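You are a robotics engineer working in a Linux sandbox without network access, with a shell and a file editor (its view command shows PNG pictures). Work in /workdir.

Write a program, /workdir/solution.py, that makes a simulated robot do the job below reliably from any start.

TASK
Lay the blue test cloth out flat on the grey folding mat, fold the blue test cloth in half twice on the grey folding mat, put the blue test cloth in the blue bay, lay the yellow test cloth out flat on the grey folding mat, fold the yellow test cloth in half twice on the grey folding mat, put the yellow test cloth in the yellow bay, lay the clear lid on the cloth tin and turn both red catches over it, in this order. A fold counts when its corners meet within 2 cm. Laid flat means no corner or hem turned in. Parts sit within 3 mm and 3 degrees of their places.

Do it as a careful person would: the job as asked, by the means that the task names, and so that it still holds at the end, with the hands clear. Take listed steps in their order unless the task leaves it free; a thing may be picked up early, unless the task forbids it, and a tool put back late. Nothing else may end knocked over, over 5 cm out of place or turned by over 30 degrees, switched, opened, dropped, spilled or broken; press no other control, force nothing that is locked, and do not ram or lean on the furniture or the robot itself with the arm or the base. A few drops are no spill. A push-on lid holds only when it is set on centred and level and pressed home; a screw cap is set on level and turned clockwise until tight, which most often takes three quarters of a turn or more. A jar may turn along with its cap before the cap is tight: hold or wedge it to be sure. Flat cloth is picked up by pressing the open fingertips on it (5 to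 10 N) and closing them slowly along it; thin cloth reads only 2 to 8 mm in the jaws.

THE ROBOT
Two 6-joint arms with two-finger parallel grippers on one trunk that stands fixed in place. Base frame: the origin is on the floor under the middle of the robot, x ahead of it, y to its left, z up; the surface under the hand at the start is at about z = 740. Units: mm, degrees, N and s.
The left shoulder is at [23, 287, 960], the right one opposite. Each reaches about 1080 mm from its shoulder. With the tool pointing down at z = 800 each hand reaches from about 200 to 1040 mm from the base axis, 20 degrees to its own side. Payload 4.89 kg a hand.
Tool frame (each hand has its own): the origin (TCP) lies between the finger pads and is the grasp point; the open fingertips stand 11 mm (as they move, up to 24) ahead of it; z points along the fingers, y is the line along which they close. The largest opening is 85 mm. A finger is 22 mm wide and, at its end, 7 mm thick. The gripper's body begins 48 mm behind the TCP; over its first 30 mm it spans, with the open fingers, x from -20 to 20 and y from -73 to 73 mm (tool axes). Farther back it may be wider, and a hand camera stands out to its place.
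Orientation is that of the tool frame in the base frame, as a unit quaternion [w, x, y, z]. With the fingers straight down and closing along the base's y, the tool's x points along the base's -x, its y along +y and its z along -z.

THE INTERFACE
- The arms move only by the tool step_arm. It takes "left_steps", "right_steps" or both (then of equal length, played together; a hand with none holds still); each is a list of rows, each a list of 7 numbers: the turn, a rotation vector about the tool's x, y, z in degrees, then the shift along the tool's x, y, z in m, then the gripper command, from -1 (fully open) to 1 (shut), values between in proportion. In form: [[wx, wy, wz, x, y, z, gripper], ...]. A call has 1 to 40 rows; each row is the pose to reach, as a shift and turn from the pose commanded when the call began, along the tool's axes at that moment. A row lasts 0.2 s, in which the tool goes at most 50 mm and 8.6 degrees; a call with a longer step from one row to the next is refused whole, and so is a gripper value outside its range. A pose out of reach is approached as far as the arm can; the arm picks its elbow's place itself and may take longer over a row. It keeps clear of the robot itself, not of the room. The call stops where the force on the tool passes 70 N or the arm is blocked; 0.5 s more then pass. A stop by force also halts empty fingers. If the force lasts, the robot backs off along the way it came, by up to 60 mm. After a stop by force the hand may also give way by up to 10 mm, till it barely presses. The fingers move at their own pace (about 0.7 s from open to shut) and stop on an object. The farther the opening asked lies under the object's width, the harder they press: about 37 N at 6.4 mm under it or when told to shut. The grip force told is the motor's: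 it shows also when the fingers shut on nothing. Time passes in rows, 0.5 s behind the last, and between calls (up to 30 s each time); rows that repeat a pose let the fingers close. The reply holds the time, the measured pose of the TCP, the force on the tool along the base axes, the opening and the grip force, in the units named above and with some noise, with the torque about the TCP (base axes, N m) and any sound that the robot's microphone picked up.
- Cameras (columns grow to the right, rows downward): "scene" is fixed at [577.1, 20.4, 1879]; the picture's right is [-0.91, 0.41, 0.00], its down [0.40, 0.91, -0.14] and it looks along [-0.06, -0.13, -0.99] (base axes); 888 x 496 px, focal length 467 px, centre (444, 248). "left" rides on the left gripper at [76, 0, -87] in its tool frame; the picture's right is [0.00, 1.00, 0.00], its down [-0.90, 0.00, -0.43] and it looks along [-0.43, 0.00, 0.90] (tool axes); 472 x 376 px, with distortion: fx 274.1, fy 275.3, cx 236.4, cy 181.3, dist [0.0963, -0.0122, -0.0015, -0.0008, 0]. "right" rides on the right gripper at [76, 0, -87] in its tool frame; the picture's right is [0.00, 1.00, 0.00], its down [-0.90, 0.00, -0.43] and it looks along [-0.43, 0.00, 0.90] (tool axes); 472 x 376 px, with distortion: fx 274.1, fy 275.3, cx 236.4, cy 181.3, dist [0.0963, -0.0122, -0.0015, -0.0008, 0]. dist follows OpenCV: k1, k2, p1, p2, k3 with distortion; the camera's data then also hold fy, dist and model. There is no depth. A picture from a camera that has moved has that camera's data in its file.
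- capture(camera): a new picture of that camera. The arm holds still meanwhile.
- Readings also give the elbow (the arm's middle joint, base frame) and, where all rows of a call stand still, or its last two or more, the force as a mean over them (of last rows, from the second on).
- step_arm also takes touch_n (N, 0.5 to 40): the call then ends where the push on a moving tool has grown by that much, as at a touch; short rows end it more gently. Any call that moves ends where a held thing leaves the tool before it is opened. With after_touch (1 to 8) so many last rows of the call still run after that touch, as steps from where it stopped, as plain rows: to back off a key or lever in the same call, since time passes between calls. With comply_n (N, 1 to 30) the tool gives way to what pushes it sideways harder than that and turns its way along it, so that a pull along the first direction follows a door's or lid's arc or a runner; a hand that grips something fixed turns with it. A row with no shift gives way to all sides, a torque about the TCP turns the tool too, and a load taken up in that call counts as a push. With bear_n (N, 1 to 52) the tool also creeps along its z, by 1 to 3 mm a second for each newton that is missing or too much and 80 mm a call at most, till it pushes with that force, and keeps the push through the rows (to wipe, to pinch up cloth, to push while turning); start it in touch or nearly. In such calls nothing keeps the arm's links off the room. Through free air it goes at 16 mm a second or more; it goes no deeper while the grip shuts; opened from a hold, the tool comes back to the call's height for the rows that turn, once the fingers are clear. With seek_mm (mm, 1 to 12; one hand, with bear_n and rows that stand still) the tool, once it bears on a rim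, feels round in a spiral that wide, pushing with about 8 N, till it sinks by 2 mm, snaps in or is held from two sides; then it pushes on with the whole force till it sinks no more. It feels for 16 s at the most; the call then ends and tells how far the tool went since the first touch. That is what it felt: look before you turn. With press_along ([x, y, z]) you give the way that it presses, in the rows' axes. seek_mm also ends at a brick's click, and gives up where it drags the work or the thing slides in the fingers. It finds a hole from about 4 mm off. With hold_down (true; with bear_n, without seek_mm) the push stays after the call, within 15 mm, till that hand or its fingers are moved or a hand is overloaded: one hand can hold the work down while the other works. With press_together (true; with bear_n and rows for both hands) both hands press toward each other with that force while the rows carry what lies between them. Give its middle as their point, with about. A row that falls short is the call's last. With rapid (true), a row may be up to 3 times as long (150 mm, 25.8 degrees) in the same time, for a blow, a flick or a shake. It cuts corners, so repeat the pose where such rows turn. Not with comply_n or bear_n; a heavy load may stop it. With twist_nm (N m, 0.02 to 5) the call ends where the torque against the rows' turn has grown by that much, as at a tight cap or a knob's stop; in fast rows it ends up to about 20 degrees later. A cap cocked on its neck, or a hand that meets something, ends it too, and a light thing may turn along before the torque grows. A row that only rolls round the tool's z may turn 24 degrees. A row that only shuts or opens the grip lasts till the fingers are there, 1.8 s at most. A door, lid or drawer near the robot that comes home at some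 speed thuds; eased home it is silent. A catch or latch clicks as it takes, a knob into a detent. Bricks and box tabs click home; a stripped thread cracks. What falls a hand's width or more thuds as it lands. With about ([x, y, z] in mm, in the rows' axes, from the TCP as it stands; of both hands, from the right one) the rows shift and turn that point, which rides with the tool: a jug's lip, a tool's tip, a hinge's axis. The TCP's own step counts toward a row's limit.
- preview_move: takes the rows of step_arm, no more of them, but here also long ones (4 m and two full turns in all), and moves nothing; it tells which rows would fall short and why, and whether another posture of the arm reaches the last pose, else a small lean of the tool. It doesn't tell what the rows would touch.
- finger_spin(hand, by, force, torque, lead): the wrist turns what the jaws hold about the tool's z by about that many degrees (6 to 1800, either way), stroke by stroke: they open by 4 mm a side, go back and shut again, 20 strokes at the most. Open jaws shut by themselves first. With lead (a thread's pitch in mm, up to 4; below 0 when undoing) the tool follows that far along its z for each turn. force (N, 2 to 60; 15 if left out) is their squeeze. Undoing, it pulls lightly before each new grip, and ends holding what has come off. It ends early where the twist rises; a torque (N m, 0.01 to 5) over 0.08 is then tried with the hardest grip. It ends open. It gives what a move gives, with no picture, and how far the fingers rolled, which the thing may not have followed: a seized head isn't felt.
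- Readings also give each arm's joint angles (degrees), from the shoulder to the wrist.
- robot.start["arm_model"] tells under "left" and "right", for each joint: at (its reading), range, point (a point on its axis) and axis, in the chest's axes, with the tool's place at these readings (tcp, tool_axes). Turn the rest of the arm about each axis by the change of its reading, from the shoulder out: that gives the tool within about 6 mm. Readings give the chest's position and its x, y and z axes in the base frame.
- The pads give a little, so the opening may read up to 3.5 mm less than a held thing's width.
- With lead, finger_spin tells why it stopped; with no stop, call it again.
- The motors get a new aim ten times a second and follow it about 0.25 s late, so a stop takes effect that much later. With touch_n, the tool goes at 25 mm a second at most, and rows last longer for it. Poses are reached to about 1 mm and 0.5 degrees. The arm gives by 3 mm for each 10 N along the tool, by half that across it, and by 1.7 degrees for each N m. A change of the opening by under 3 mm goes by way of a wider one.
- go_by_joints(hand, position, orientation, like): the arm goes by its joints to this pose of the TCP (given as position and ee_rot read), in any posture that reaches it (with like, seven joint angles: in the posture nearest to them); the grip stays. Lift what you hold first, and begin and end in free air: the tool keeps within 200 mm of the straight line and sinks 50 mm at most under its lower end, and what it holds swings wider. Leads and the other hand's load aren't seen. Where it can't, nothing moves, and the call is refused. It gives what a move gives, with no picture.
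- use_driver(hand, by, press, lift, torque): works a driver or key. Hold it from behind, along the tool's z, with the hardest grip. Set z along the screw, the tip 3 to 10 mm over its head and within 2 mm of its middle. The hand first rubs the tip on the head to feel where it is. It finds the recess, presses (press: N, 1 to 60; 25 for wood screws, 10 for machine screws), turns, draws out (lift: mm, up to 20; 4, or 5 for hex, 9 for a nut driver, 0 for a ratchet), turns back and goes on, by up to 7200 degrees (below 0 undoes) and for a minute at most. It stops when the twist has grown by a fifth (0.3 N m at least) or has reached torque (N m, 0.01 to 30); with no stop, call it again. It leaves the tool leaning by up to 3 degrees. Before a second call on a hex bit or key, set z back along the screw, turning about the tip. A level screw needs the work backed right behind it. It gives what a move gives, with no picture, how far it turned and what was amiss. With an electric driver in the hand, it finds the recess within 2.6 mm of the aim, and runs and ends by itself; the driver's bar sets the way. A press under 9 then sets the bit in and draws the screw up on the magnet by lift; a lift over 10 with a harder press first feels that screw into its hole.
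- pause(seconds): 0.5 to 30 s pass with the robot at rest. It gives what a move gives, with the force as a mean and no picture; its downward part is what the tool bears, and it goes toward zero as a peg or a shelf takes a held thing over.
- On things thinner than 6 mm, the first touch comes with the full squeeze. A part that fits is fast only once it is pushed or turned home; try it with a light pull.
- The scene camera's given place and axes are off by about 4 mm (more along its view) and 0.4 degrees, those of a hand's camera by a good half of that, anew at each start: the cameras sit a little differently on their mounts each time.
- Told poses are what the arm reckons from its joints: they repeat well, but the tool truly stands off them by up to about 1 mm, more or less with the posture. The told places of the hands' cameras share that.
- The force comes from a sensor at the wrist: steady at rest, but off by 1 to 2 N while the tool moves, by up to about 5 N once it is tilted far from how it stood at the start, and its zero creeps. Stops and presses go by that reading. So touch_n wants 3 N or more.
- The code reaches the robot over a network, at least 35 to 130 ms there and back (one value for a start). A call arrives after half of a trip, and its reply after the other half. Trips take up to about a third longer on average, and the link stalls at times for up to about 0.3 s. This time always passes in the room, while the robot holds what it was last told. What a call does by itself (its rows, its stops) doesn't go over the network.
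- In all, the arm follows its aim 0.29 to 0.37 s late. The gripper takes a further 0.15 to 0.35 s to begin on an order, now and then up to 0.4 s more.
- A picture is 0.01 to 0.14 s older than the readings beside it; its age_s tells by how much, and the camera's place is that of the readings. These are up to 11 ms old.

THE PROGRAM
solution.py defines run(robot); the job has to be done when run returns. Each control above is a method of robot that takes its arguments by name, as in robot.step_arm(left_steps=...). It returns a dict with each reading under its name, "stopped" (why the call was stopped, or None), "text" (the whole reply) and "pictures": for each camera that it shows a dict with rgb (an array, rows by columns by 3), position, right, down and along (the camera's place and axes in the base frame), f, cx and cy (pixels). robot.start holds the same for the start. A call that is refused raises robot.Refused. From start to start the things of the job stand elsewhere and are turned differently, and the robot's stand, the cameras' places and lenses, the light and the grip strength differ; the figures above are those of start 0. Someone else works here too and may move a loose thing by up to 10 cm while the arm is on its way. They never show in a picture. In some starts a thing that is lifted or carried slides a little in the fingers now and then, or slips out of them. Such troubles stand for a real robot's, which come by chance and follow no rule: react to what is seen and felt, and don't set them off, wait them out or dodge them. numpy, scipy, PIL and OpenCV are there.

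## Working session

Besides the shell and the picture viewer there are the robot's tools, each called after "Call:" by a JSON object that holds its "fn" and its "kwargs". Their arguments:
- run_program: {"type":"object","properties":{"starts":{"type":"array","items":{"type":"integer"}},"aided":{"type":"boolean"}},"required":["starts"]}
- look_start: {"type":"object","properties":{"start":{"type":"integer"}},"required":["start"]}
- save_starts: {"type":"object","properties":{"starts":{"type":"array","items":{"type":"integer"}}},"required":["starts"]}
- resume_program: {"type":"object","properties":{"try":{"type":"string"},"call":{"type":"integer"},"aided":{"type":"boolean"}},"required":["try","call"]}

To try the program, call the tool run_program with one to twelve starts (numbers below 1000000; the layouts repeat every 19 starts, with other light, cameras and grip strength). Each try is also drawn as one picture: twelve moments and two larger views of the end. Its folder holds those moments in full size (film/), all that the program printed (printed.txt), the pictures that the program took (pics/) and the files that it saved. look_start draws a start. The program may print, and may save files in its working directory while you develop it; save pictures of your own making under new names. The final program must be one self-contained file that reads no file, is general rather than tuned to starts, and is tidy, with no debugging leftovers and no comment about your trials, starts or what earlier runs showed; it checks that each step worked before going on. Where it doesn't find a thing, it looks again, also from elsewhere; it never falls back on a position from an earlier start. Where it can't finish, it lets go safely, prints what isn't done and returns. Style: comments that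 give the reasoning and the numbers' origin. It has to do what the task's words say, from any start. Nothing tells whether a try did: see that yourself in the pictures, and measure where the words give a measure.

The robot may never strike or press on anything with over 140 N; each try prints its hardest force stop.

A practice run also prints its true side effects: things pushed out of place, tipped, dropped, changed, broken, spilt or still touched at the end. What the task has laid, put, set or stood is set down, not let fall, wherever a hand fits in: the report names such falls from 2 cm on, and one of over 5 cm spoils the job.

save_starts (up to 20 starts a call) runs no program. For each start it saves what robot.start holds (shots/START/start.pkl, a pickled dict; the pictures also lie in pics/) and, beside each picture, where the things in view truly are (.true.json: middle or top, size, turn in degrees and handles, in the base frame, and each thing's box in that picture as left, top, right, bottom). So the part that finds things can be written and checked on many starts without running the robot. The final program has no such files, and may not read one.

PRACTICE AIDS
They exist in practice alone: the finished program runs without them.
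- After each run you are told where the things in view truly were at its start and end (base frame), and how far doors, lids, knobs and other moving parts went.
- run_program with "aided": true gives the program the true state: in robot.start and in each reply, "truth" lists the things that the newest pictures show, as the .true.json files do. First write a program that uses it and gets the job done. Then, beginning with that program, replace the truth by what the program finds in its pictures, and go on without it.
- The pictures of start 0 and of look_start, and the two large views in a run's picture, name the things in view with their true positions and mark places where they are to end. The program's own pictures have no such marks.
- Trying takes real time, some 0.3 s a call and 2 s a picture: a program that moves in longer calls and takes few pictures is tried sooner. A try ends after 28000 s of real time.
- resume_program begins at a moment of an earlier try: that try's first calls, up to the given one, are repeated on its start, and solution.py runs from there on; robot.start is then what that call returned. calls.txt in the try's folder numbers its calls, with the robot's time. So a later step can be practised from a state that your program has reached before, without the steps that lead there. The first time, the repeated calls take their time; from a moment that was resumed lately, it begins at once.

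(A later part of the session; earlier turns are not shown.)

```bash
cd /workdir/dev; sed -n 1,420p p4_cloth.py
```

```text
CLOTH = 274.0        # a flat cloth's side
GIVE = 1 / 3         # mm by which the arm gives for a newton along the tool
TIP = 7.0            # half the width of a finger at its very end, where it is chamfered


class Grip:
    """Fingers that bear on the cloth `wide` apart round `start` and meet at `end`.

    `step` is how much higher the finger at `end` stands, on top of the layers.
    """

    def __init__(self, start, end, wide, yaw, step=0.0):
        self.start, self.end, self.wide, self.yaw, self.step = start, end, wide, wrap(yaw, 180), step
        self.floor, self.press, self.lean = MAT_Z, 1.5, vec(0, 0)

    def facing(self, yaw):
        """The gripper closes alike after a half turn; take the turn that is nearer to this yaw."""
        self.yaw = yaw + wrap(self.yaw - yaw, 180)
        return self

    def leaning(self, lean):
        self.lean = lean
        return self

    def feet(self):
        return self.start + np.outer((-1, 1), way(self.yaw + 90)) * (self.wide / 2 + 7)

    def axes(self, gap=0):
        return down(self.yaw, self.lean + unit(self.end - self.start) * np.degrees(self.step / (max(gap, 16) + 7)))

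    def pose(self, gap, lift, step=None):
        """The way point at which the lowest fingertip edge is `lift` over the floor."""
        axes = self.axes(gap)
        z = self.floor + lift + (gap / 2 + 5) * abs(axes[2, 1]) + TIP * abs(axes[2, 0])
        return tips(at(self.end + (self.start - self.end) * gap / self.wide, z), axes, gap, step)


def pinch(spot, ridge, wide=45.0):
    """Both fingers on the cloth raise a ridge between them. Only the layer that they touch comes up."""
    return Grip(spot, spot, wide, heading(ridge))


def plough(rim, inward, bite=38.0, step=1.5):
    """One finger holds the cloth down while the other sweeps its rim up from the mat, with all its layers.

    The cloth buckles in waves of 35 mm, so the bite is that much and a little more.
    """
    return Grip(rim + inward * (bite - 12) / 2, rim + inward * bite, bite + 12, heading(inward) + 90, step)


class Pair:
    """Two grips shared out between the hands, and the spin that brings the hands side by side."""

    def __init__(self, grips):
        # The left hand takes the grip farther left, or else the nearer one.
        self.grips = dict(zip(HANDS, sorted(grips, key=lambda grip: 0.15 * grip.end[0] - grip.end[1])))
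        self.span = self.grips["left"].end - self.grips["right"].end
        self.spin = wrap(90 - heading(self.span))
        choices = [{h: self.grips[h].yaw + extra for h, extra in zip(HANDS, (a, b))} for a in (-180, 0, 180) for b in (-180, 0, 180)]
        self.yaws = min(choices, key=self.awkwardness)

    def room(self, yaws):
        """The least distance between the hands, each seen from above as discs: wrist, knuckles and camera."""
        offsets, radii = vec((0, 0), (0, 35), (0, -35), (-76, 0)), vec(45, 27, 27, 30)
        least = np.inf
        for moment in ("start", "end"):
            left, right = (getattr(self.grips[h], moment) + offsets @ turn(UP, -yaws[h])[:2, :2] for h in HANDS)
            least = min(least, (np.linalg.norm(left[:, None] - right, axis=-1) - radii[:, None] - radii).min())
        return least

    def awkwardness(self, yaws):
        # Over the mat, the wrists' range is 151 degrees either way from a yaw of 21 toward the other side.
        over = max(abs(SIDE[h] * (yaws[h] + extra) + 21) - 151 for h in HANDS for extra in (0, self.spin))
        return sum(abs(yaws[h] + self.spin / 2) for h in HANDS) + 8 * max(0, 50 - self.room(yaws)) + 50 * max(0, over)

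    def fits(self):
        """One behind the other, the hands need 215 mm, since the left wrist stands out between them."""
        return self.room(self.yaws) > 25 and (abs(self.span[1]) > 0.45 * norm(self.span) or norm(self.span) > 215)


class Folder:
    """Spreads, folds and stows one cloth.

    A sharp bend stays in the cloth as a crease, and a creased corner stands up. So grips keep off the corners.
    """

    def __init__(self, arms, bench, colour):
        self.arms, self.bench, self.colour = arms, bench, colour
        self.mat = Box(bench.mat, 0, MAT_SIZE)
        # Both hands reach best at y = 0; the mat has 70 mm to spare on that side.
        self.middle = bench.mat + vec(0, np.clip(-80 - bench.mat[1], 0, 70))
        self.held = [self.middle]
        self.sense = -1 if colour == "blue" else 1
        self.random = np.random.default_rng(0)

    def look(self, spot):
        arms = self.arms
        if spot[0] < self.mat.centre[0] + 120:
            pose = eye(at(spot, MAT_Z), 460)
        else:
            pose = eye(at(vec(spot[0], min(spot[1], -20)), MAT_Z), 380, lean=15)
        plan = Plan(arms.view("right", pose, left=self.bench.parked("left")), spot, vec(270, 330), z=MAT_Z + 3, grey=self.bench.grey)
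        # The bays are framed in the cloths' colours.
        return find_cloth(plan, self.colour, self.bench.tin.outside(plan.xy) > 8)

    def find(self, first):
        """The cloth's whole outline. Look where it should be, then on the mat and round it."""
        spots = [first, self.middle] + [self.mat.centre + offset for offset in ((330, 120), (330, -160), (0, 250), (0, -150))]
        for spot in spots:
            for _ in range(3):
                outline = self.look(spot)
                if not outline:
                    break
                if outline.whole:
                    return outline
                spot = outline.centre
            if outline:
                return outline
        raise Trouble(f"the {self.colour} cloth is not in sight")

    def is_free(self, grip):
        """Clear of the tin and the back wall, and no finger has to climb the mat's edge."""
        climbs = self.mat.outside(grip.feet()).max() > -8 and self.mat.outside(grip.end) < 8
        return not climbs and self.bench.tin.outside(grip.feet()).min() > 45 and grip.start[0] < self.mat.centre[0] + 420

    def bear(self, grips, force, above=80):
        """Set the open fingertips on the cloth and find the depth at which they press with this force."""
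        arms = self.arms
        for grip in grips.values():
            grip.floor = MAT_Z if self.mat.outside(grip.start) < 0 else TABLE_Z
        if not arms.move({h: [g.pose(g.wide, above), g.pose(g.wide, 25), ()] for h, g in grips.items()}):
            return False
        zero = {h: arms.force(h)[2] for h in grips}
        for attempt in range(4):
            if not arms.move({h: [g.pose(g.wide, -g.press, 9), (), ()] for h, g in grips.items()}, pressed=attempt > 0):
                return False
            felt = {h: arms.force(h)[2] - zero[h] for h in grips}
            for hand, grip in grips.items():
                grip.press += 2.0 if felt[hand] < 1 else (force - felt[hand]) * GIVE
            if min(felt.values()) >= 1:
                break
        dbg('FELT', *felt.values())
        return True

    def shut(self, grips, ease):
        """Shut the fingers along the cloth and lift it a little; True if every hand holds some.

        Shut fingers are so stiff that they chatter on the mat, so they rise by `ease` as the cloth comes between them.
        """
        arms = self.arms
        shares = [*np.linspace(1, 0, 8), 0, 0]
        for _ in range(3):
            # The fingers follow their order a row later than the arm does.
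            rows = {h: [g.pose(g.wide * now, ease * max(0, 1 - now / 0.3) - g.press)[:2] + (g.wide * then,)
                        for now, then in zip(shares, shares[1:])] for h, g in grips.items()}
            if arms.play(rows, pressed=True) or max(map(arms.gap, grips)) < 5:
                break
            left = max(arms.gap(h) / g.wide for h, g in grips.items())
            shares = [left] + [share for share in shares if share < left - 0.07 or share == 0]
        arms.move({h: [g.pose(0, 20 + max(0, -g.press), 12)] for h, g in grips.items()}, pressed=True)
        dbg('GRIP', *[arms.gap(h) for h in grips])
        return self.holds(grips)

    def holds(self, hands):
        """Empty fingers read under 1 mm."""
        return min(map(self.arms.gap, hands)) > 1.0

    def take(self, grips, force=6.0):
        return self.bear(grips, force) and self.shut(grips, force * GIVE + 1.5)

    def release(self, hands, onward=vec(0, 0), gap=28):
        """Open, and leave the way that the gripped hem is to fall."""
        places = {h: self.arms.pos(h) + at(30 * onward, 0) for h in hands}
        self.arms.move({h: [(None, None, gap), (), (place + 20 * UP, None, None, 20), (place + 70 * UP,)] for h, place in places.items()})

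    def draw_out(self, hand, grip):
        """Hang the cloth from one grip and draw it out along the mat; a true corner then trails."""
        end = self.middle + vec(0, -165 if hand == "right" else -100)
        if self.take({hand: grip}):
            # The cloth's diagonal is 390 mm long.
            self.arms.move({hand: [(at(grip.end + 60 * unit(self.middle - grip.end), 950),), (at(end + vec(30, 370), 1130), down()), (), (),
                                   tips(at(end, 765), down(0, vec(0, 20)), 0, 35)]})
            self.held = [end]
        self.release([hand], vec(0, -1))

    def fetch(self, outline):
        """Draw the cloth out by a jutting point, best one that looks like a corner."""
        options = []
        for corner in outline.corners:
            grip = plough(corner.tip, corner.inward)
            for hand in HANDS:
                # Pointing down, a hand reaches 925 mm from its arm's base axis.
                reach = norm(grip.start - vec(60, 420 * SIDE[hand]))
                cost = abs(corner.angle - 85) + 0.1 * reach + 10 * max(0, reach - 890) + 200 * (not self.is_free(grip))
                options.append((cost + 40 * (hand == "left") + 25 * self.random.random(), hand, grip))
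        _, hand, grip = min(options, key=lambda option: option[0])
        if hand == "left":
            self.arms.go("right", *self.bench.parked("right"))
        self.draw_out(hand, grip)

    def unfold(self, corner, centre):
        """Open a poor fold by its top layer, near the corner where the layers lie loose."""
        inward = unit(centre - corner)
        grip = pinch(corner + 50 * inward, left_of(inward))
        grip.press = -2.0 if self.mat.outside(grip.end) < 0 else -8.0
        self.draw_out("right", grip)

    def along_hem(self, outline, first, last):
        """Grips on the hem that runs counterclockwise between two corners, 27 mm from its ends."""
        along = unit(last - first)
        return [plough(spot - left_of(along) * outline.depth(spot), left_of(along)) for spot in (first + 27 * along, last - 27 * along)]

    def choose(self, outline):
        """Two grips to hang the cloth from, best the ends of a hem.

        What hung lowest last time was free to fall open, so true corners and hems are likeliest there.
        """
        def trailing(place):
            if len(self.held) == 1:
                return norm(place - self.held[0])
            return abs(cross(unit(self.held[1] - self.held[0]), place - self.held[0]))

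        farthest = max(trailing(point) for point in outline.points[::5])
        options = []
        if outline.area > 0.84 * CLOTH ** 2:
            quad = outline.quad()
            for side, (length, stray, _) in enumerate(zip(*outline.flaws())):
                ends = quad[side], quad[(side + 1) % 4]
                score = 1.5 * trailing(np.mean(ends, 0)) / farthest - max(0, abs(length - CLOTH) - 5) / 14 - stray / 8
                options.append((score + 5, self.along_hem(outline, *ends), 'quad'))

        def genuine(corner):
            share = trailing(corner.tip) / farthest
            square = np.exp(-((corner.angle - 90) / 28) ** 2) * (0.5 + 0.5 * min(1, min(corner.edges) / 70))
            return np.log(square * (1.0 if share > 0.9 else 0.7 if share > 0.4 else 0.4) + 0.03)

        for first in outline.corners:
            for last in outline.corners:
                count = (last.index - first.index) % len(outline.points)
                chord = norm(last.tip - first.tip)
                if not 0 < count <= len(outline.points) / 2:
                    continue
                arc = outline.arc(first.index, first.index + count)
                score = genuine(first) + genuine(last) - 1.4 * (chord > CLOTH + 20) - 0.7 * (2 * count > CLOTH + 38)
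                if abs(chord - CLOTH) < 18 and np.abs(cross(arc - arc[0], unit(arc[-1] - arc[0]))).max() < 14 and min(first.angle, last.angle) > 65:
                    options.append((score + 1, self.along_hem(outline, first.tip, last.tip), 'hem'))
                options.append((score + min(0, chord - 220) / 100, [plough(c.tip, c.inward) for c in (first, last)], 'points'))

        # A little chance keeps a stubborn shape from meeting the same grips again.
        for _, grips, kind in sorted(options, key=lambda option: 0.3 * self.random.normal() - option[0]):
            pair = Pair(grips)
            if pair.fits() and all(map(self.is_free, grips)):
                dbg('CHOICE', kind, 'room', pair.room(pair.yaws))
                return pair
        return None

    def spread(self, outline, pair):
        """Hang the cloth taut between the hands and draw it down onto the mat, the same face up."""
        arms, yaws, spin = self.arms, pair.yaws, pair.spin
        middle, half = pair.grips["right"].end + pair.span / 2, norm(pair.span) / 2 - 4
        ahead = vec(np.sign(cross(pair.span, outline.centre - middle)), 0)
        dbg('PAIR', middle, pair.span, 'spin', spin, 'ahead', ahead[0], *yaws.values())
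        # It hangs over the edge of the mat that its lower hem is to lie at, as far as the arms allow.
        start = vec(np.clip(self.middle[0] - 190 * ahead[0], 250, 745), self.middle[1])
        if not self.take({h: g.facing(yaws[h]) for h, g in pair.grips.items()}):
            return self.release(HANDS)
        lift = {h: [(at(middle + share * (start - middle) + SIDE[h] * half * way(90 - spin * (1 - share)), z), down(yaws[h] + spin * share))
                    for share, z in ((0, 850), (0.15, 950), (0.4, 1020), (0.7, 1045), (1, 1045))] for h in HANDS}
        if not arms.move(lift) and norm((arms.pos("left") + arms.pos("right")) / 2 - at(start, 1045)) > 30:
            arms.move({h: [(at(arms.pos(h), 800),)] for h in HANDS})
            return self.release(HANDS)

        def pull():
            return (arms.force("right")[1] - arms.force("left")[1]) / 2

        for _ in range(3):
            if pull() > 0.75 or not self.holds(HANDS) or arms.move(
                    {h: [(at(start + vec(0, SIDE[h] * 180), 1045), None, None, 3.5)] for h in HANDS}, touch_n=3):
                break
        half = (arms.pos("left")[1] - arms.pos("right")[1]) / 2 - np.clip(1 + 1.2 * pull(), 0, 6)
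        dbg('WIDTH', 2 * half, pull(), *map(arms.gap, HANDS))
        end = self.middle + ahead * (CLOTH / 2 - 22)

        def pose(hand, place, z, step=None):
            return tips(at(place + vec(0, SIDE[hand] * half), z), down(yaws[hand] + spin), 0, step)

        # A call ends where one hand loses the cloth; the other still lays it down.
        for _ in range(3):
            if arms.move({h: [pose(h, start, min(1000, arms.pos(h)[2])), pose(h, end - 40 * ahead, 800, 35), pose(h, end, 775, 20),
                              pose(h, end, MAT_Z + 12, 10)] for h in HANDS}) or max(map(arms.gap, HANDS)) < 1:
                break
            start = (arms.pos("left") + arms.pos("right"))[:2] / 2
        self.held = [end + vec(0, SIDE[h] * half) for h in HANDS]
        self.release(HANDS, ahead)

    def smooth(self, outline):
        """Slide the cloth by the hem that trailed, so that the hem that was held rolls out from under it."""
        quad = outline.quad()
        first, last = max(zip(quad, np.roll(quad, -1, 0)), key=lambda ends: norm(np.mean(ends, 0) - np.mean(self.held, 0)))
        along = unit(last - first)
        inward = left_of(along)
        spots = first + 50 * along, last - 50 * along
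        grips = Pair([pinch(spot + inward * (16 - outline.depth(spot)), inward, 50).facing(0) for spot in spots]).grips
        room = -self.mat.outside(np.array(spots)).max() if abs(inward[0]) > 0.7 else 0
        if room > 30 and self.bear(grips, 5.0):
            poses = {h: g.pose(g.wide, -g.press)[0] for h, g in grips.items()}
            shift = at(-inward * min(room - 15, 42), 0)
            self.arms.move({h: [(p,), (p + shift + vec(0, 1.5 * SIDE[h], 0), None, None, 8), (), (p + shift + 40 * UP, None, None, 20)]
                            for h, p in poses.items()}, pressed=True)

    def is_flat(self, outline):
        """A hem turned in takes 17 mm or more off a side, a corner turned in as much off its tip."""
        lengths, strays, cuts = outline.flaws()
        dbg('FLAWS', outline.area / CLOTH ** 2 * 100, lengths, strays, cuts)
        return (outline.area > 0.98 * CLOTH ** 2 and np.abs(lengths - CLOTH).max() < 11 and strays.max() < 7 and cuts.max() < 16
                and self.mat.outside(outline.points).max() < -5)

    def flatten(self, outline):
        for lay in range(16):
            tell(self.colour, f'it{lay}')
            if not self.is_flat(outline) and outline.area > 0.88 * CLOTH ** 2 and len(self.held) == 2:
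                self.smooth(outline)
                outline = self.find(self.middle)
                tell(self.colour, 'smooth')
            if self.is_flat(outline):
                return outline
            enough(self.arms)
            pair = self.choose(outline) if self.mat.outside(outline.centre) < 0 else None
            if pair:
                self.spread(outline, pair)
            else:
                self.fetch(outline)
            outline = self.find(self.middle)
        raise Trouble(f"the {self.colour} cloth does not lie flat")

    def is_folded(self, outline, size):
        """Whether the outline is a clean rectangle of this size along x and y, on the mat."""
        lengths, strays, cuts = outline.flaws()
        dbg('QUAD', outline.area / CLOTH ** 2 * 100, lengths, strays, cuts)
        return np.abs(lengths - np.tile(size[::-1], 2)).max() < 10 and strays.max() < 6.5 and cuts.max() < 17

    def fold_once(self, flat):
        """Lift the cloth by its middle line, so that the halves hang evenly, and lay it down toward the tin."""
        arms = self.arms
        quad = flat.quad()
        near, far = quad[:2].mean(0), quad[2:].mean(0)
        along = unit(far - near)
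        grips = {"left": pinch(near + 12 * along, along).facing(0), "right": pinch(far - 12 * along, along).facing(0)}
        if not self.take(grips):
            self.release(HANDS)
            return False
        half = norm(far - near) / 2 - 12
        top = MAT_Z + CLOTH / 2 + 15
        goal = self.middle + vec(-12, -70)

        def pose(hand, place, z, yaw=0, tilt=0, step=None):
            return tips(at(place - SIDE[hand] * half * way(yaw), z), down(yaw, vec(0, tilt)), 0, step)

        arms.move({h: [pose(h, (near + far) / 2, MAT_Z + 85, heading(along), 0, 25), pose(h, (near + far) / 2, top, heading(along), 0, 25),
                       pose(h, goal + vec(0, 165), top, 0, 0, 30), pose(h, goal + vec(0, 165), MAT_Z + 130),
                       pose(h, goal + vec(0, 105), MAT_Z + 100, 0, 12, 25), pose(h, goal + vec(0, 40), MAT_Z + 32, 0, 22, 25),
                       pose(h, goal, MAT_Z + 14, 0, 25, 18)] for h in HANDS})
        self.release(HANDS, vec(0, -1), 24)
        self.held = [goal + vec(-half, 0), goal + vec(half, 0)]
        return True

    def press(self, first, last, shares, depth):
        """Press a crease flat, so that it stays where it is. It runs counterclockwise between two corners."""
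        along = unit(last - first)
        path = []
        for share in shares:
            spot = first + share * (last - first) + 9 * left_of(along)
            grip = Grip(spot, spot, 63, heading(along) + 90).facing(45)
            path += [grip.pose(63, 34), grip.pose(63, 8, 14), grip.pose(63, depth, 5), (), grip.pose(63, 34, 20)]
        self.arms.move({"right": [(path[0][0] + 50 * UP, *path[0][1:])] + path})

    def see_hems(self, picture, rim, inward):
        """How far inside `rim` the strip's lower and upper hem lie where two fingers are to land.

        Seen at a slant, the upper hem is a dark line on the lower layer; without one, it covers the lower hem.
        """
        plan = Plan(picture, rim, vec(60, 60), z=MAT_Z + 1.2, mm=0.5, grey=self.bench.grey)
        depths = np.arange(-20, 30, 0.5)
        lower, upper = [], []
        for finger in (-24, 24):
            lines = rim + np.outer(finger + np.arange(-6, 7), left_of(inward))[:, None] + np.outer(depths, inward)
            cloth = plan.sample(plan.cloth_colour(self.colour), lines).mean(0)
            lower.append(depths[np.argmax(cloth > (cloth[:10].mean() + cloth[-20:].mean()) / 2)])
            dimming = -ndimage.gaussian_filter1d(plan.sample(plan.light, lines).mean(0), 1.5, order=1)
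            dimming *= (depths > lower[-1] + 2) & (depths < lower[-1] + 22)
            upper.append(depths[dimming.argmax()] if dimming.max() > 0.035 else lower[-1])
            dbg('HEM', lower[-1], depths[dimming.argmax()], round(dimming.max() * 1000))
        return max(lower), min(upper)

    def bare_hem(self, rim, inward):
        """The left hand's grip on both layers of the strip's open side, or None.

        A pinch takes only the layer that it touches. So the top layer is drawn back a little, and the
        fingers, leaning, set only their edges on the strip of lower layer that is then bare.
        """
        arms = self.arms

        def edge_at(depth, lean):
            return pinch(rim + (depth + TIP * np.cos(np.radians(lean))) * inward, inward).facing(-90).leaning(lean * inward)

        for _ in range(5):
            lower, upper = self.see_hems(arms.view("left", edge_at(14, 30).pose(45, 14)), rim, inward)
            tell(self.colour, 'hover')
            bare = upper - lower
            if bare >= OPT['margin']:
                dbg('BARE', bare)
                return edge_at(lower + OPT['land'] * bare, 30)
            # Pressed this lightly, the top layer slides and the lower one stays.
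            start, end = edge_at(upper, -6), edge_at(lower + OPT['margin'] + 1.5, -6)
            start.press = -1.0
            if not self.bear({"left": start}, 2.5, 25):
                break
            arms.move({"left": [start.pose(45, -start.press), end.pose(45, -start.press, 4), (), end.pose(45, 14, 8)]}, pressed=True)
        return None
```

```bash
cd /workdir/dev; sed -n 420,545p p4_cloth.py; cat d0.py f2.py z_log.py mk.sh
```

```text
        return None

    def hangs_together(self, rim):
        """Whether the left hand's camera sees the hanging hems in one bundle; a layer that was missed splays out."""
        plan = Plan(self.arms.look("left"), rim, vec(110, 60), z=MAT_Z + 20, grey=self.bench.grey)
        found = blobs(tidy((plan.cloth_colour(self.colour) > 0.45) & plan.seen, 5, 3), 60)
        places = plan.xy[np.any(found, 0)] - rim if found else np.zeros((1, 2))
        dbg('BUNDLE', np.ptp(places[:, 0]), places[:, 1].max())
        return True

    def fold_again(self, strip):
        """Lift the strip by its middle line, and lay it down the way that it will be drawn into its bay."""
        arms = self.arms
        quad = strip.quad()
        vertex, rim = quad[1:3].mean(0), (quad[0] + quad[3]) / 2
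        inward = left_of(unit(quad[0] - quad[3]))
        # At the crease both layers are one.
        grips = {"right": pinch(vertex - 13 * inward, inward).facing(90).leaning(-5 * inward)}
        arms.move({"right": [(at(vertex + 60 * inward, 900), grips["right"].axes(), 45)], "left": [tips(at(rim, 850), down(-90), 45)]})
        grips["left"] = self.bare_hem(rim, inward)
        if grips["left"]:
            grips["left"].press = 0.0
        if not (grips["left"] and self.bear(grips, OPT['force2'], 30) and self.shut(grips, 2)):
            self.release(HANDS)
            return False
        middle, half = (grips["left"].end + grips["right"].end) / 2, norm(grips["left"].end - grips["right"].end) / 2 + OPT['taut']
        onward = vec(self.sense, 0)
        goal = vec(self.mat.centre[0] + (25 if self.sense < 0 else 0), max(self.mat.centre[1] - 120, -250))

        def pose(hand, place, z, yaw=90, tilt=0, step=None):
            lean = -way(yaw) * (grips[hand].lean @ inward) - onward * tilt
            return tips(at(place + SIDE[hand] * half * way(yaw), MAT_Z + z), down(-SIDE[hand] * 90 + yaw - 90, lean), 0, step)

        yaw, start = heading(-inward), goal - 160 * onward
        arms.move({h: [pose(h, middle, 70, yaw, 0, 20), pose(h, middle, 148, yaw, 0, 20), pose(h, start, 148, 90, 0, 30),
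                       pose(h, start, 130), ()] for h in HANDS})
        good = self.hangs_together(start + vec(0, half)) and self.holds(HANDS)
        tell(self.colour, 'hang')
        arms.move({h: [pose(h, goal - 102 * onward, 100, 90, 12, 25), pose(h, goal - 38 * onward, 32, 90, 22, 25),
                       pose(h, goal, 15, 90, 25, 18)] for h in HANDS})
        self.release(HANDS, 0.5 * onward, 24)
        self.held = [goal + vec(0, -half), goal + vec(0, half)]
        return good

    def bay(self):
        tin = self.bench.tin
        return Box(tin.centre + 90 * self.sense * way(tin.yaw), tin.yaw, (174, 174))

    def stow(self, packet):
        """Hang the packet by the middle of its last crease, so that no layer can swing out, and lay it in its bay."""
        arms = self.arms
        quad = np.roll(packet.quad(), -1 - self.sense, 0)
        rim, inward = quad[:2].mean(0), left_of(unit(quad[1] - quad[0]))
        aside = vec(0, -TIN_LEAN)
        for attempt in range(3):
            bite = OPT['bite4'] + 6 * attempt
            if OPT['grab'] == 'soft':
                grip = Grip(rim + (bite - 12) * inward, rim + bite * inward, 50, heading(inward) + 90).facing(-90).leaning(aside + 18 * inward)
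                grip.press = -2.0
                arms.move({"right": [grip.pose(50, 80), grip.pose(50, 20), grip.pose(50, 2, 9), ()]})
                held = self.shut({"right": grip}, 2)
            else:
                grip = plough(rim, inward, bite, 4.5).facing(-90).leaning(aside)
                grip.press = -0.5
                held = self.take({"right": grip}, 5)
            arms.look("right"); tell(self.colour, 'shut4')
            if held:
                break
            self.release(["right"])
        else:
            return False
        arms.move({"right": [tips(at(grip.end + back * inward, MAT_Z + z), down(grip.yaw, aside), 0, 25) for back, z in ((20, 60), (55, 120), (75, 215))]})
        picture = self.bench.see_tin(0)[2]
        tell(self.colour, 'carry')
        bay = self.bay()
        onward = self.sense * way(bay.yaw)

        def pose(ahead, z, tilt=0, step=25):
            return tips(at(bay.centre + ahead * onward, 744 + z), down(bay.yaw - 90, aside - tilt * onward), 0, step)

        hang, end = CLOTH / 2 - 0.8 * bite, 68 - bite
        if OPT['lay'] == 'brush':
            arms.move({"right": [pose(-118, 200, 0, 35), pose(-118, hang + 28), pose(-60, hang + 5), pose(end - 50, 70, 4), pose(end - 18, 32, 8, 20), pose(end, 15, 8, 12), ()]})
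        else:
            arms.move({"right": [pose(-62, 200, 0, 35), pose(-62, hang + 12), (), pose(-62, hang - 3, 0, 8), pose(-22, hang - 22, 3), pose(end - 14, 34, 8, 20), pose(end, 15, 8, 12), ()]})
        place = arms.pos("right")
        arms.move({"right": [(None, None, 20), (), (place + at(4 * onward, 25), None, None, 10), (place + at(8 * onward, 90),)]})
        return True

    def is_stowed(self):
        self.bench.see_tin()
        tell(self.colour, 'bay')
        dbg('BAY', self.bay().centre, self.bay().yaw)
        return True

    def deal_with(self, heap):
        outline = self.find(heap)
        for _ in range(6):
            vary(self)
            flat = self.flatten(outline)
            folded = self.fold_once(flat)
            outline = self.find(self.middle)
            if not folded:
                continue
            tell(self.colour, 'fold1')
            corner = 0 if self.sense > 0 else 3
            for _ in range(3):
                if not self.is_folded(outline, vec(CLOTH + 2, CLOTH / 2)):
                    break
                if OPT['press1']:
                    q = outline.quad(); self.press(q[1], q[2], (0.25, 0.75, 0.38, 0.62), -1); outline = self.find(self.middle); tell(self.colour, 'press1')
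                good = self.fold_again(outline)
                outline = self.find(self.middle)
                tell(self.colour, 'fold2')
                if good and self.is_folded(outline, vec(140, 140)) and self.stow(outline):
                    if self.is_stowed():
                        return
            dbg('REDO')
            enough(self.arms)
            self.unfold(outline.quad()[corner], outline.centre)
            outline = self.find(self.middle)
        raise Trouble(f"the {self.colour} cloth does not fold well")
OPT = {}
def tell(name, tag=''):
    t = TRUTH.get(name + ' test cloth')
    if t: dbg('TRUE', tag, name, np.array(t['own_corners']), str(t['lies_open']), t['top_z'])
def enough(arms):
    if arms.state['time_s'] > LIMIT: raise Trouble('time')
LIMIT = 620
RNG = []
def vary(f):
    pick = lambda *v: v[RNG[0].integers(len(v))]
    f.random = RNG[0]
    OPT.update(margin=pick(6, 8), land=0.38, force2=6, taut=0, press1=pick(0, 0, 1), lay=pick('brush', 'brush', 'floor'),
               **pick(dict(grab='soft', bite4=18), dict(grab='soft', bite4=26), dict(grab='plough', bite4=24), dict(grab='plough', bite4=34)))
    dbg('KW', *[f'{k}={v}' for k, v in OPT.items()])
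def run(robot):
    a = Arms(robot); b = Bench(a)
    RNG.append(np.random.default_rng(int(abs(a.pos('right').sum() * 100) + 1000 * robot.start['pictures']['scene']['f'])))
    b.survey(); b.see_tin(); b.clear_mat()
    for colour, off in (('blue', (315, 140)), ('yellow', (340, -130))):
        enough(a)
        Folder(a, b, colour).deal_with(b.mat + off)
    if a.state['time_s'] < LIMIT - 80:
        b.lay_lid(); b.turn_catches(); dbg('DONE')


# ---- development wrapper ----
import json as _json, time as _time, sys as _sys, traceback as _tb
TRUTH = {}
_LOG = None
def dbg(*a):
    _LOG.write(' '.join(str(np.round(x, 1).tolist()) if isinstance(x, (np.ndarray, float, np.floating)) else str(x) for x in a) + '\n'); _LOG.flush()
class _Spy:
    def __init__(s, robot):
        s._r = robot; s.start = robot.start; s.Refused = robot.Refused; s.n = 0; s.t0 = _time.time(); s.pics = []
        s._truth(robot.start)
    def _truth(s, rep):
        t = rep.get('truth') or []
        t = t['things'] if isinstance(t, dict) else t
        for o in t: TRUTH[o['name']] = o
        return t
    def __getattr__(s, name):
        f = getattr(s._r, name)
        def call(**kw):
            rep = f(**kw); s.n += 1
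            t = s._truth(rep)
            opt = {k: v for k, v in kw.items() if not k.endswith('_steps')}
            hs = [h for h in ('left', 'right') if h + '_steps' in kw]
            n = len(kw[hs[0] + '_steps']) if hs else ''
            line = f"[{s.n} {_time.time()-s.t0:.0f}s t={rep.get('time_s')}] {name} {n} {opt or ''}"
            for h in hs: line += f" {h[0]}:{rep[h+'_position']} F{rep[h+'_ft_force']} T{rep[h+'_ft_torque'][:2]} g{rep[h+'_finger_gap']}/{rep[h+'_gripper_force']}"
            if rep.get('stopped'): line += ' STOP ' + rep['stopped'][:70]
            for l in rep.get('text', '').split('\n'):
                if l and not l.startswith(('left_', 'right_', 'time_s', 'chest', 'stops so', 'stopped in', 'left joints', 'right joints', 'truth')) and name != 'capture': line += ' | ' + l[:200]
            dbg(line)
            if name == 'capture':
                import pickle
                p = dict(rep['pictures'][kw['camera']]); p['png'] = cv2.imencode('.png', p.pop('rgb'))[1]
                with open('caps.pkl', 'ab') as fh:
                    pickle.dump(dict(n=s.n, camera=kw['camera'], pic=p, truth={o['name']: o for o in t}, state={k: v for k, v in rep.items() if k not in ('pictures', 'truth', 'text')}), fh)
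            return rep
        return call
_run = run
def run(robot):
    global _LOG
    _LOG = open('log.txt', 'w')
    try:
        _run(_Spy(robot))
    except Exception:
        dbg(_tb.format_exc()); print('EXC', _tb.format_exc()[-200:])
#!/bin/bash
cd /workdir/dev; cat "$@" z_log.py > ../solution.py; python3 -c "import ast;ast.parse(open('../solution.py').read())"; date
```

```bash
cd /workdir/dev; cat p2_see.py
```

```text
# Sizes and heights of the things, in mm, as measured in the hand cameras' pictures and by touch.
MAT_SIZE = (366, 476)
RIM_SIZE, RIM_Z = (350, 170), 744.0          # the grey rim under the lid's plate; it sinks into the tin
HANDLE = (60, 18)
SEATED_HANDLE_Z = 802.0                      # the handle's mid-height with the lid on the tin
KNOB_SPAN, KNOB_Z = 384.0, 804.0
KNOB_OFFSET = 3.0                            # a knob's middle lies off its pivot, toward its tongue


class Plan:
    """A picture redrawn as seen from above on the level plane z: columns run along x, rows along y."""

    def __init__(self, picture, centre, half, z=MAT_Z, mm=1.0, grey=(1.0, 1.0, 1.0)):
        self.origin, self.mm = np.asarray(centre[:2], float) - half, mm
        x, y = np.meshgrid(*[self.origin[i] + np.arange(0, 2 * half[i], mm) for i in (0, 1)])
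        pixels = picture.project(np.stack([x, y, np.full_like(x, z)], -1)).astype(np.float32)
        height, width = picture.rgb.shape[:2]
        self.seen = np.all((pixels >= 1) & (pixels <= (width - 2, height - 2)), -1)
        # A hand camera's open fingers fill the lower corners of its picture and its palm the lower rim.
        across, low = np.moveaxis((pixels - picture.matrix[:2, 2]) / picture.matrix[0, 0], -1, 0)
        self.seen &= (low < 0.62) & ((np.abs(across) < 0.32) | (low < 0.10 + 0.65 * np.maximum(0, np.abs(across) - 0.47)))
        rgb = cv2.GaussianBlur(picture.rgb.astype(np.float32), (0, 0), 0.6) * (np.mean(grey) / np.float32(grey))
        self.rgb = cv2.remap(rgb.astype(np.float32), pixels[..., 0], pixels[..., 1], cv2.INTER_LINEAR)
        self.xy = np.stack([x, y], -1)
        # Log ratios against green do not change with shade; the offset calms the noise in the dark.
        logs = np.log(self.rgb + 6)
        self.red, self.blue = logs[..., 0] - logs[..., 1], logs[..., 2] - logs[..., 1]
        self.light = logs.mean(-1)

    def places(self, pixels):
        return self.origin + np.asarray(pixels, float) * self.mm

    def sample(self, image, places):
        pixels = (np.asarray(places, float) - self.origin) / self.mm
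        return ndimage.map_coordinates(image.astype(np.float32), [pixels[..., 1], pixels[..., 0]], order=1)

    def dark_lines(self, width):
        """How much darker each place is than what lies on both sides of it, within that many mm."""
        light = np.where(self.seen, self.light, 0).astype(np.float32)
        return cv2.morphologyEx(light, cv2.MORPH_BLACKHAT, disc(width / self.mm)) * self.seen

    def cloth_colour(self, colour):
        """About 1 on that cloth and 0 or less on mat and wood.

        Against grey, (red, blue) is (-0.3, 0.35) on the blue cloth, (0.16, -0.75) on the yellow one
        and (0.2, -0.33) on wood.
        """
        if colour == "blue":
            return (self.blue - self.red) / 0.7
        return (-self.blue - 1.5 * self.red) / 0.5


def blobs(mask, least):
    """The connected parts of a mask with at least that many pixels, largest first."""
    count, labels, stats, _ = cv2.connectedComponentsWithStats(mask.astype(np.uint8))
    order = sorted(range(1, count), key=lambda i: -stats[i, cv2.CC_STAT_AREA])
    return [labels == i for i in order if stats[i, cv2.CC_STAT_AREA] >= least]


def disc(size):
    return cv2.getStructuringElement(cv2.MORPH_ELLIPSE, (int(size) | 1,) * 2)


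def tidy(mask, close, open_):
    mask = cv2.morphologyEx(mask.astype(np.uint8), cv2.MORPH_OPEN, disc(open_))
    return ndimage.binary_fill_holes(cv2.morphologyEx(mask, cv2.MORPH_CLOSE, disc(close)))


def cross(a, b):
    return a[..., 0] * b[..., 1] - a[..., 1] * b[..., 0]


class Box:
    """A level rectangle: its centre, the heading of its length, and its length and width."""

    def __init__(self, centre, yaw, size):
        self.centre, self.yaw, self.size = np.asarray(centre, float), float(yaw), np.asarray(size, float)

    def normals(self, sides):
        return way(self.yaw + 90 * sides).T

    def corners(self):
        return cv2.boxPoints((tuple(self.centre), tuple(self.size), self.yaw)).astype(float)

    def outside(self, places):
        """How far places lie beyond the sides; below 0 inside."""
        return (np.abs((places - self.centre) @ turn(UP, self.yaw)[:2, :2]) - self.size / 2).max(-1)

    def misfit(self, places, sides):
        return ((places - self.centre) * self.normals(sides)).sum(1) - self.size[sides % 2] / 2

    def trace(self, plan, image, reach, least, order):
        """Places within `reach` of the sides where the image (order 0) or its outward slope (order 1) peaks."""
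        sides = np.repeat(np.arange(4), 30)
        normals = self.normals(sides)
        along = np.tile(np.linspace(-0.46, 0.46, 30), 4) * self.size[1 - sides % 2]
        feet = self.centre + normals * self.size[sides % 2, None] / 2 + self.normals(sides + 1) * along[:, None]
        lines = feet[:, None] + normals[:, None] * np.arange(-reach, reach, 0.25)[:, None]
        profiles = ndimage.gaussian_filter1d(plan.sample(image, lines), 6, axis=1, order=order) * 4 ** order
        good = (profiles.max(1) > least) & (plan.sample(plan.seen, lines).min(1) > 0.9)
        return lines[np.arange(len(lines)), profiles.argmax(1)][good], sides[good]

    def fitted(self, places, sides):
        """The rectangle that fits the traced places best, and how many of each side's agree with it.

        A camera's scale may be off by a percent or two, so the size may give that much.
        """
        def box(values):
            return Box(values[:2], values[2], self.size * (1 + values[3] / 100))

        best = box(optimize.least_squares(lambda v: np.r_[box(v).misfit(places, sides), v[3]],
                                          [*self.centre, self.yaw, 0], loss="soft_l1").x)
        return best, np.bincount(sides[np.abs(best.misfit(places, sides)) < 3], minlength=4)


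def best_box(plan, image, size, rings, yaws):
    """Where a pattern of nested rectangles (growth in mm, weight) matches a plan's image best."""
    half = int(np.hypot(*size) / 2 / plan.mm) + 6
    best = -np.inf, None
    for yaw in yaws:
        pattern = np.zeros((2 * half + 1,) * 2, np.float32)
        for growth, weight in rings:
            ring = Box((half, half), yaw, (np.asarray(size) + growth) / plan.mm).corners()
            cv2.polylines(pattern, [np.int32(ring * 16)], True, weight, shift=4)
        score = cv2.filter2D(image.astype(np.float32), -1, pattern / np.abs(pattern).sum(), borderType=cv2.BORDER_CONSTANT)
        _, most, _, pixel = cv2.minMaxLoc(score)
        if most > best[0]:
            best = most, Box(plan.places(pixel), yaw, size)
    return best[1]


def mat_edges(picture, mat):
    """Places on the mat's edges near this guess: outward, grey gives way to wood there."""
    plan = Plan(picture, mat.centre, mat.size / 2 + 40)
    return mat.trace(plan, plan.red - plan.blue, 12, 0.02, 1)


def find_mat(picture):
    plan = Plan(picture, picture.position, vec(480, 480), mm=3)
    # Clipping keeps the strong colours of the cloths and the tin's frames from outweighing the wood.
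    wood = plan.red - plan.blue
    wood = np.clip(wood - np.median(wood[plan.seen]), -0.5, 0.5) * plan.seen
    guess = best_box(plan, wood, MAT_SIZE, ((8, 1), (-8, -1)), np.arange(-6, 6.1, 1.5))
    mat, support = guess.fitted(*mat_edges(picture, guess))
    return mat if np.sort(support)[1] >= 12 else None


def find_lid(picture, centre, half):
    """The lid on the table, by its rim: the clear plate hardly shows, and the handle may shine like the mat."""
    plan = Plan(picture, centre, half, z=RIM_Z, mm=2)
    lines = cv2.GaussianBlur(np.minimum(plan.dark_lines(14), 0.2), (0, 0), 1.2)
    guess = best_box(plan, lines, RIM_SIZE, ((0, 2), (-24, -1), (24, -1)), np.arange(-90, 90, 2.0))
    plan = Plan(picture, guess.centre, vec(220, 220), z=RIM_Z)
    lid, support = guess.fitted(*guess.trace(plan, plan.dark_lines(14), 8, 0.03, 0))
    return lid if np.sort(support)[1] >= 10 and support.sum() >= 60 else None


def block(plan, picture, mask, z, height):
    """Centre, heading, length and width of the upright block at mid-height z that has this silhouette."""
    places = plan.xy[mask]
    centre = places.mean(0)
    # Seen from the side, the block's height smears the silhouette along the line of sight.
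    smear = (centre - picture.position[:2]) / (picture.position[2] - z) * height
    spreads, axes = np.linalg.eigh(np.cov(places.T) - np.outer(smear, smear) / 12)
    return Box(centre, wrap(heading(axes[:, 1]), 180), np.sqrt(12 * np.abs(spreads[::-1])))


class Catch:
    """A catch as its knob shows it. Open, the tongue points to the mat; `sense` is the way that it turns to shut."""

    def __init__(self, knob, sense, tin_yaw):
        self.sense = sense
        self.angle = wrap(sense * (knob.yaw - tin_yaw - 90) - 45, 180) + 45
        self.pivot = knob.centre - KNOB_OFFSET * way(tin_yaw + 90 + sense * self.angle)


def find_catches(picture, grey):
    """The front and the back catch, or None."""
    plan = Plan(picture, picture.position, vec(420, 420), z=KNOB_Z, grey=grey)
    # Against grey the knobs have a red ratio near 1; wood and yellow stay under 0.3.
    knobs = [block(plan, picture, mask, KNOB_Z, 16) for mask in blobs((plan.red > 0.5) & plan.seen, 120)[:4]]
    for front in knobs:
        for back in knobs:
            span = back.centre - front.centre
            if span[0] > 0 and abs(norm(span) - KNOB_SPAN) < 15:
                return Catch(front, -1, heading(span)), Catch(back, 1, heading(span))
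    return None


def find_handles(picture):
    """Black bars of the size of the lid's handle, placed as if the lid lay on the tin."""
    plan = Plan(picture, picture.position[:2] - vec(0, 160), vec(300, 230), z=SEATED_HANDLE_Z, mm=1.0)
    bars = [block(plan, picture, mask, SEATED_HANDLE_Z, 26) for mask in blobs(tidy(plan.dark_lines(45) > 0.5, 9, 3), 500)]
    return [bar for bar in bars if 45 < bar.size[0] < 72 and bar.size[1] < 36]


def locate_handle(first, second):
    """The middle of the handle in space and its heading, from two pictures; None if they show none."""
    for one in find_handles(first):
        for two in find_handles(second):
            rays = [at(bar.centre, SEATED_HANDLE_Z) - seen.position for bar, seen in ((one, first), (two, second))]
            lengths = np.linalg.lstsq(np.c_[rays[0], -rays[1]], second.position - first.position, rcond=None)[0]
            ends = [seen.position + length * ray for seen, length, ray in zip((first, second), lengths, rays)]
            if norm(ends[0] - ends[1]) < 5 and 752 < ends[0][2] < 845:
                return (ends[0] + ends[1]) / 2, one.yaw + wrap(two.yaw - one.yaw, 180) / 2
    return None


class Corner:
    """A jutting point of an outline: its tip, the way into the cloth, its angle and its two straight edges."""

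    def __init__(self, index, tip, inward, angle, edges):
        self.index, self.tip, self.inward, self.angle, self.edges = index, tip, inward, angle, edges


class Outline:
    """The rim of a cloth as seen from above, counterclockwise, a point every 2 mm."""

    def __init__(self, plan, mask):
        pixels = max(cv2.findContours(mask.astype(np.uint8), cv2.RETR_EXTERNAL, cv2.CHAIN_APPROX_NONE)[0], key=len)[:, 0]
        points = ndimage.gaussian_filter1d(plan.places(pixels), 2.0, axis=0, mode="wrap")
        if cross(points, np.roll(points, -1, 0)).sum() < 0:
            points = points[::-1]
        ring = np.vstack([points, points[:1]])
        along = np.r_[0, np.cumsum(np.linalg.norm(np.diff(ring, axis=0), axis=1))]
        self.points = np.stack([np.interp(np.arange(0, along[-1], 2.0), along, ring[:, i]) for i in (0, 1)], -1)
        self.area = mask.sum() * plan.mm ** 2
        self.centre = plan.xy[mask].mean(0)
        self.whole = bool(plan.seen[ndimage.binary_dilation(mask, iterations=3)].all()
                          and not (mask[[0, -1]].any() or mask[:, [0, -1]].any()))
        self.corners = self.find_corners()

    def arc(self, first, last):
        return self.points[np.arange(first, last + np.sign(last - first), np.sign(last - first)) % len(self.points)]

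    def depth(self, place):
        """How far a place lies inside the rim."""
        return cv2.pointPolygonTest(self.points.astype(np.float32), tuple(map(float, place)), True)

    def nearest(self, place):
        return int(np.argmin(np.linalg.norm(self.points - place, axis=1)))

    def quad(self):
        """The corners of the four straight sides that fit the rim: near left, near right, far right, far left."""
        centre, _, yaw = cv2.minAreaRect(self.points.astype(np.float32))
        lines = []
        for side in range(4):
            outward = way(wrap(yaw, 90) + 90 + 90 * side)
            out, along = (self.points - centre) @ outward, (self.points - centre) @ left_of(outward)
            chosen = (out > 0.6 * out.max()) & (np.abs(along) < 0.8 * np.abs(along).max())
            slope, offset = np.polyfit(along[chosen], out[chosen], 1) if chosen.sum() > 5 else (0, out.max())
            lines.append((outward - np.clip(slope, -0.5, 0.5) * left_of(outward), offset))
        return np.array([centre + np.linalg.solve(*zip(lines[i], lines[(i + 1) % 4])) for i in range(4)])

    def flaws(self):
        """The quad's side lengths, how far the rim strays from each side, and how much of each corner is missing."""
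        quad = self.quad()
        ahead = np.roll(quad, -1, 0)
        strays = [max(abs(self.depth(start + share * (end - start))) for share in np.linspace(0.1, 0.9, 25)) for start, end in zip(quad, ahead)]
        return np.linalg.norm(ahead - quad, axis=1), np.array(strays), np.array([-self.depth(corner) for corner in quad])

    def angles(self, span):
        ahead, behind = (np.roll(self.points, -k, 0) - self.points for k in (span, -span))
        return np.degrees(np.arctan2(cross(ahead, behind), (ahead * behind).sum(1))) % 360

    def straight(self, index, sense):
        """How far the rim runs from a corner, one way, before it bends by more than 3 mm."""
        length = 0.0
        for count in range(8, len(self.points) // 2, 2):
            arc = self.arc(index + 3 * sense, index + count * sense)
            if np.abs(cross(arc - arc[0], unit(arc[-1] - arc[0]))).max() > 3 + 0.015 * count:
                break
            length = norm(arc[-1] - self.points[index])
        return length

    def find_corners(self):
        sharp = 0.6 * self.angles(8) + 0.4 * self.angles(16)
        corners = []
        for index in np.flatnonzero((sharp == ndimage.minimum_filter1d(sharp, 21, mode="wrap")) & (sharp < 150)):
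            ways = [unit(np.diff(self.arc(index + 3 * s, index + 15 * s)[[0, -1]], axis=0)[0]) for s in (1, -1)]
            angle = (heading(ways[1]) - heading(ways[0])) % 360
            corners.append(Corner(index, self.points[index], way(heading(ways[0]) + angle / 2), angle,
                                  [self.straight(index, s) for s in (1, -1)]))
        return corners


def find_cloth(plan, colour, allowed=True):
    """The outline of the largest patch of that colour, or None."""
    found = blobs(tidy((plan.cloth_colour(colour) > 0.45) & plan.seen & allowed, 9, 3), 5000 / plan.mm ** 2)
    return Outline(plan, found[0]) if found else None
```

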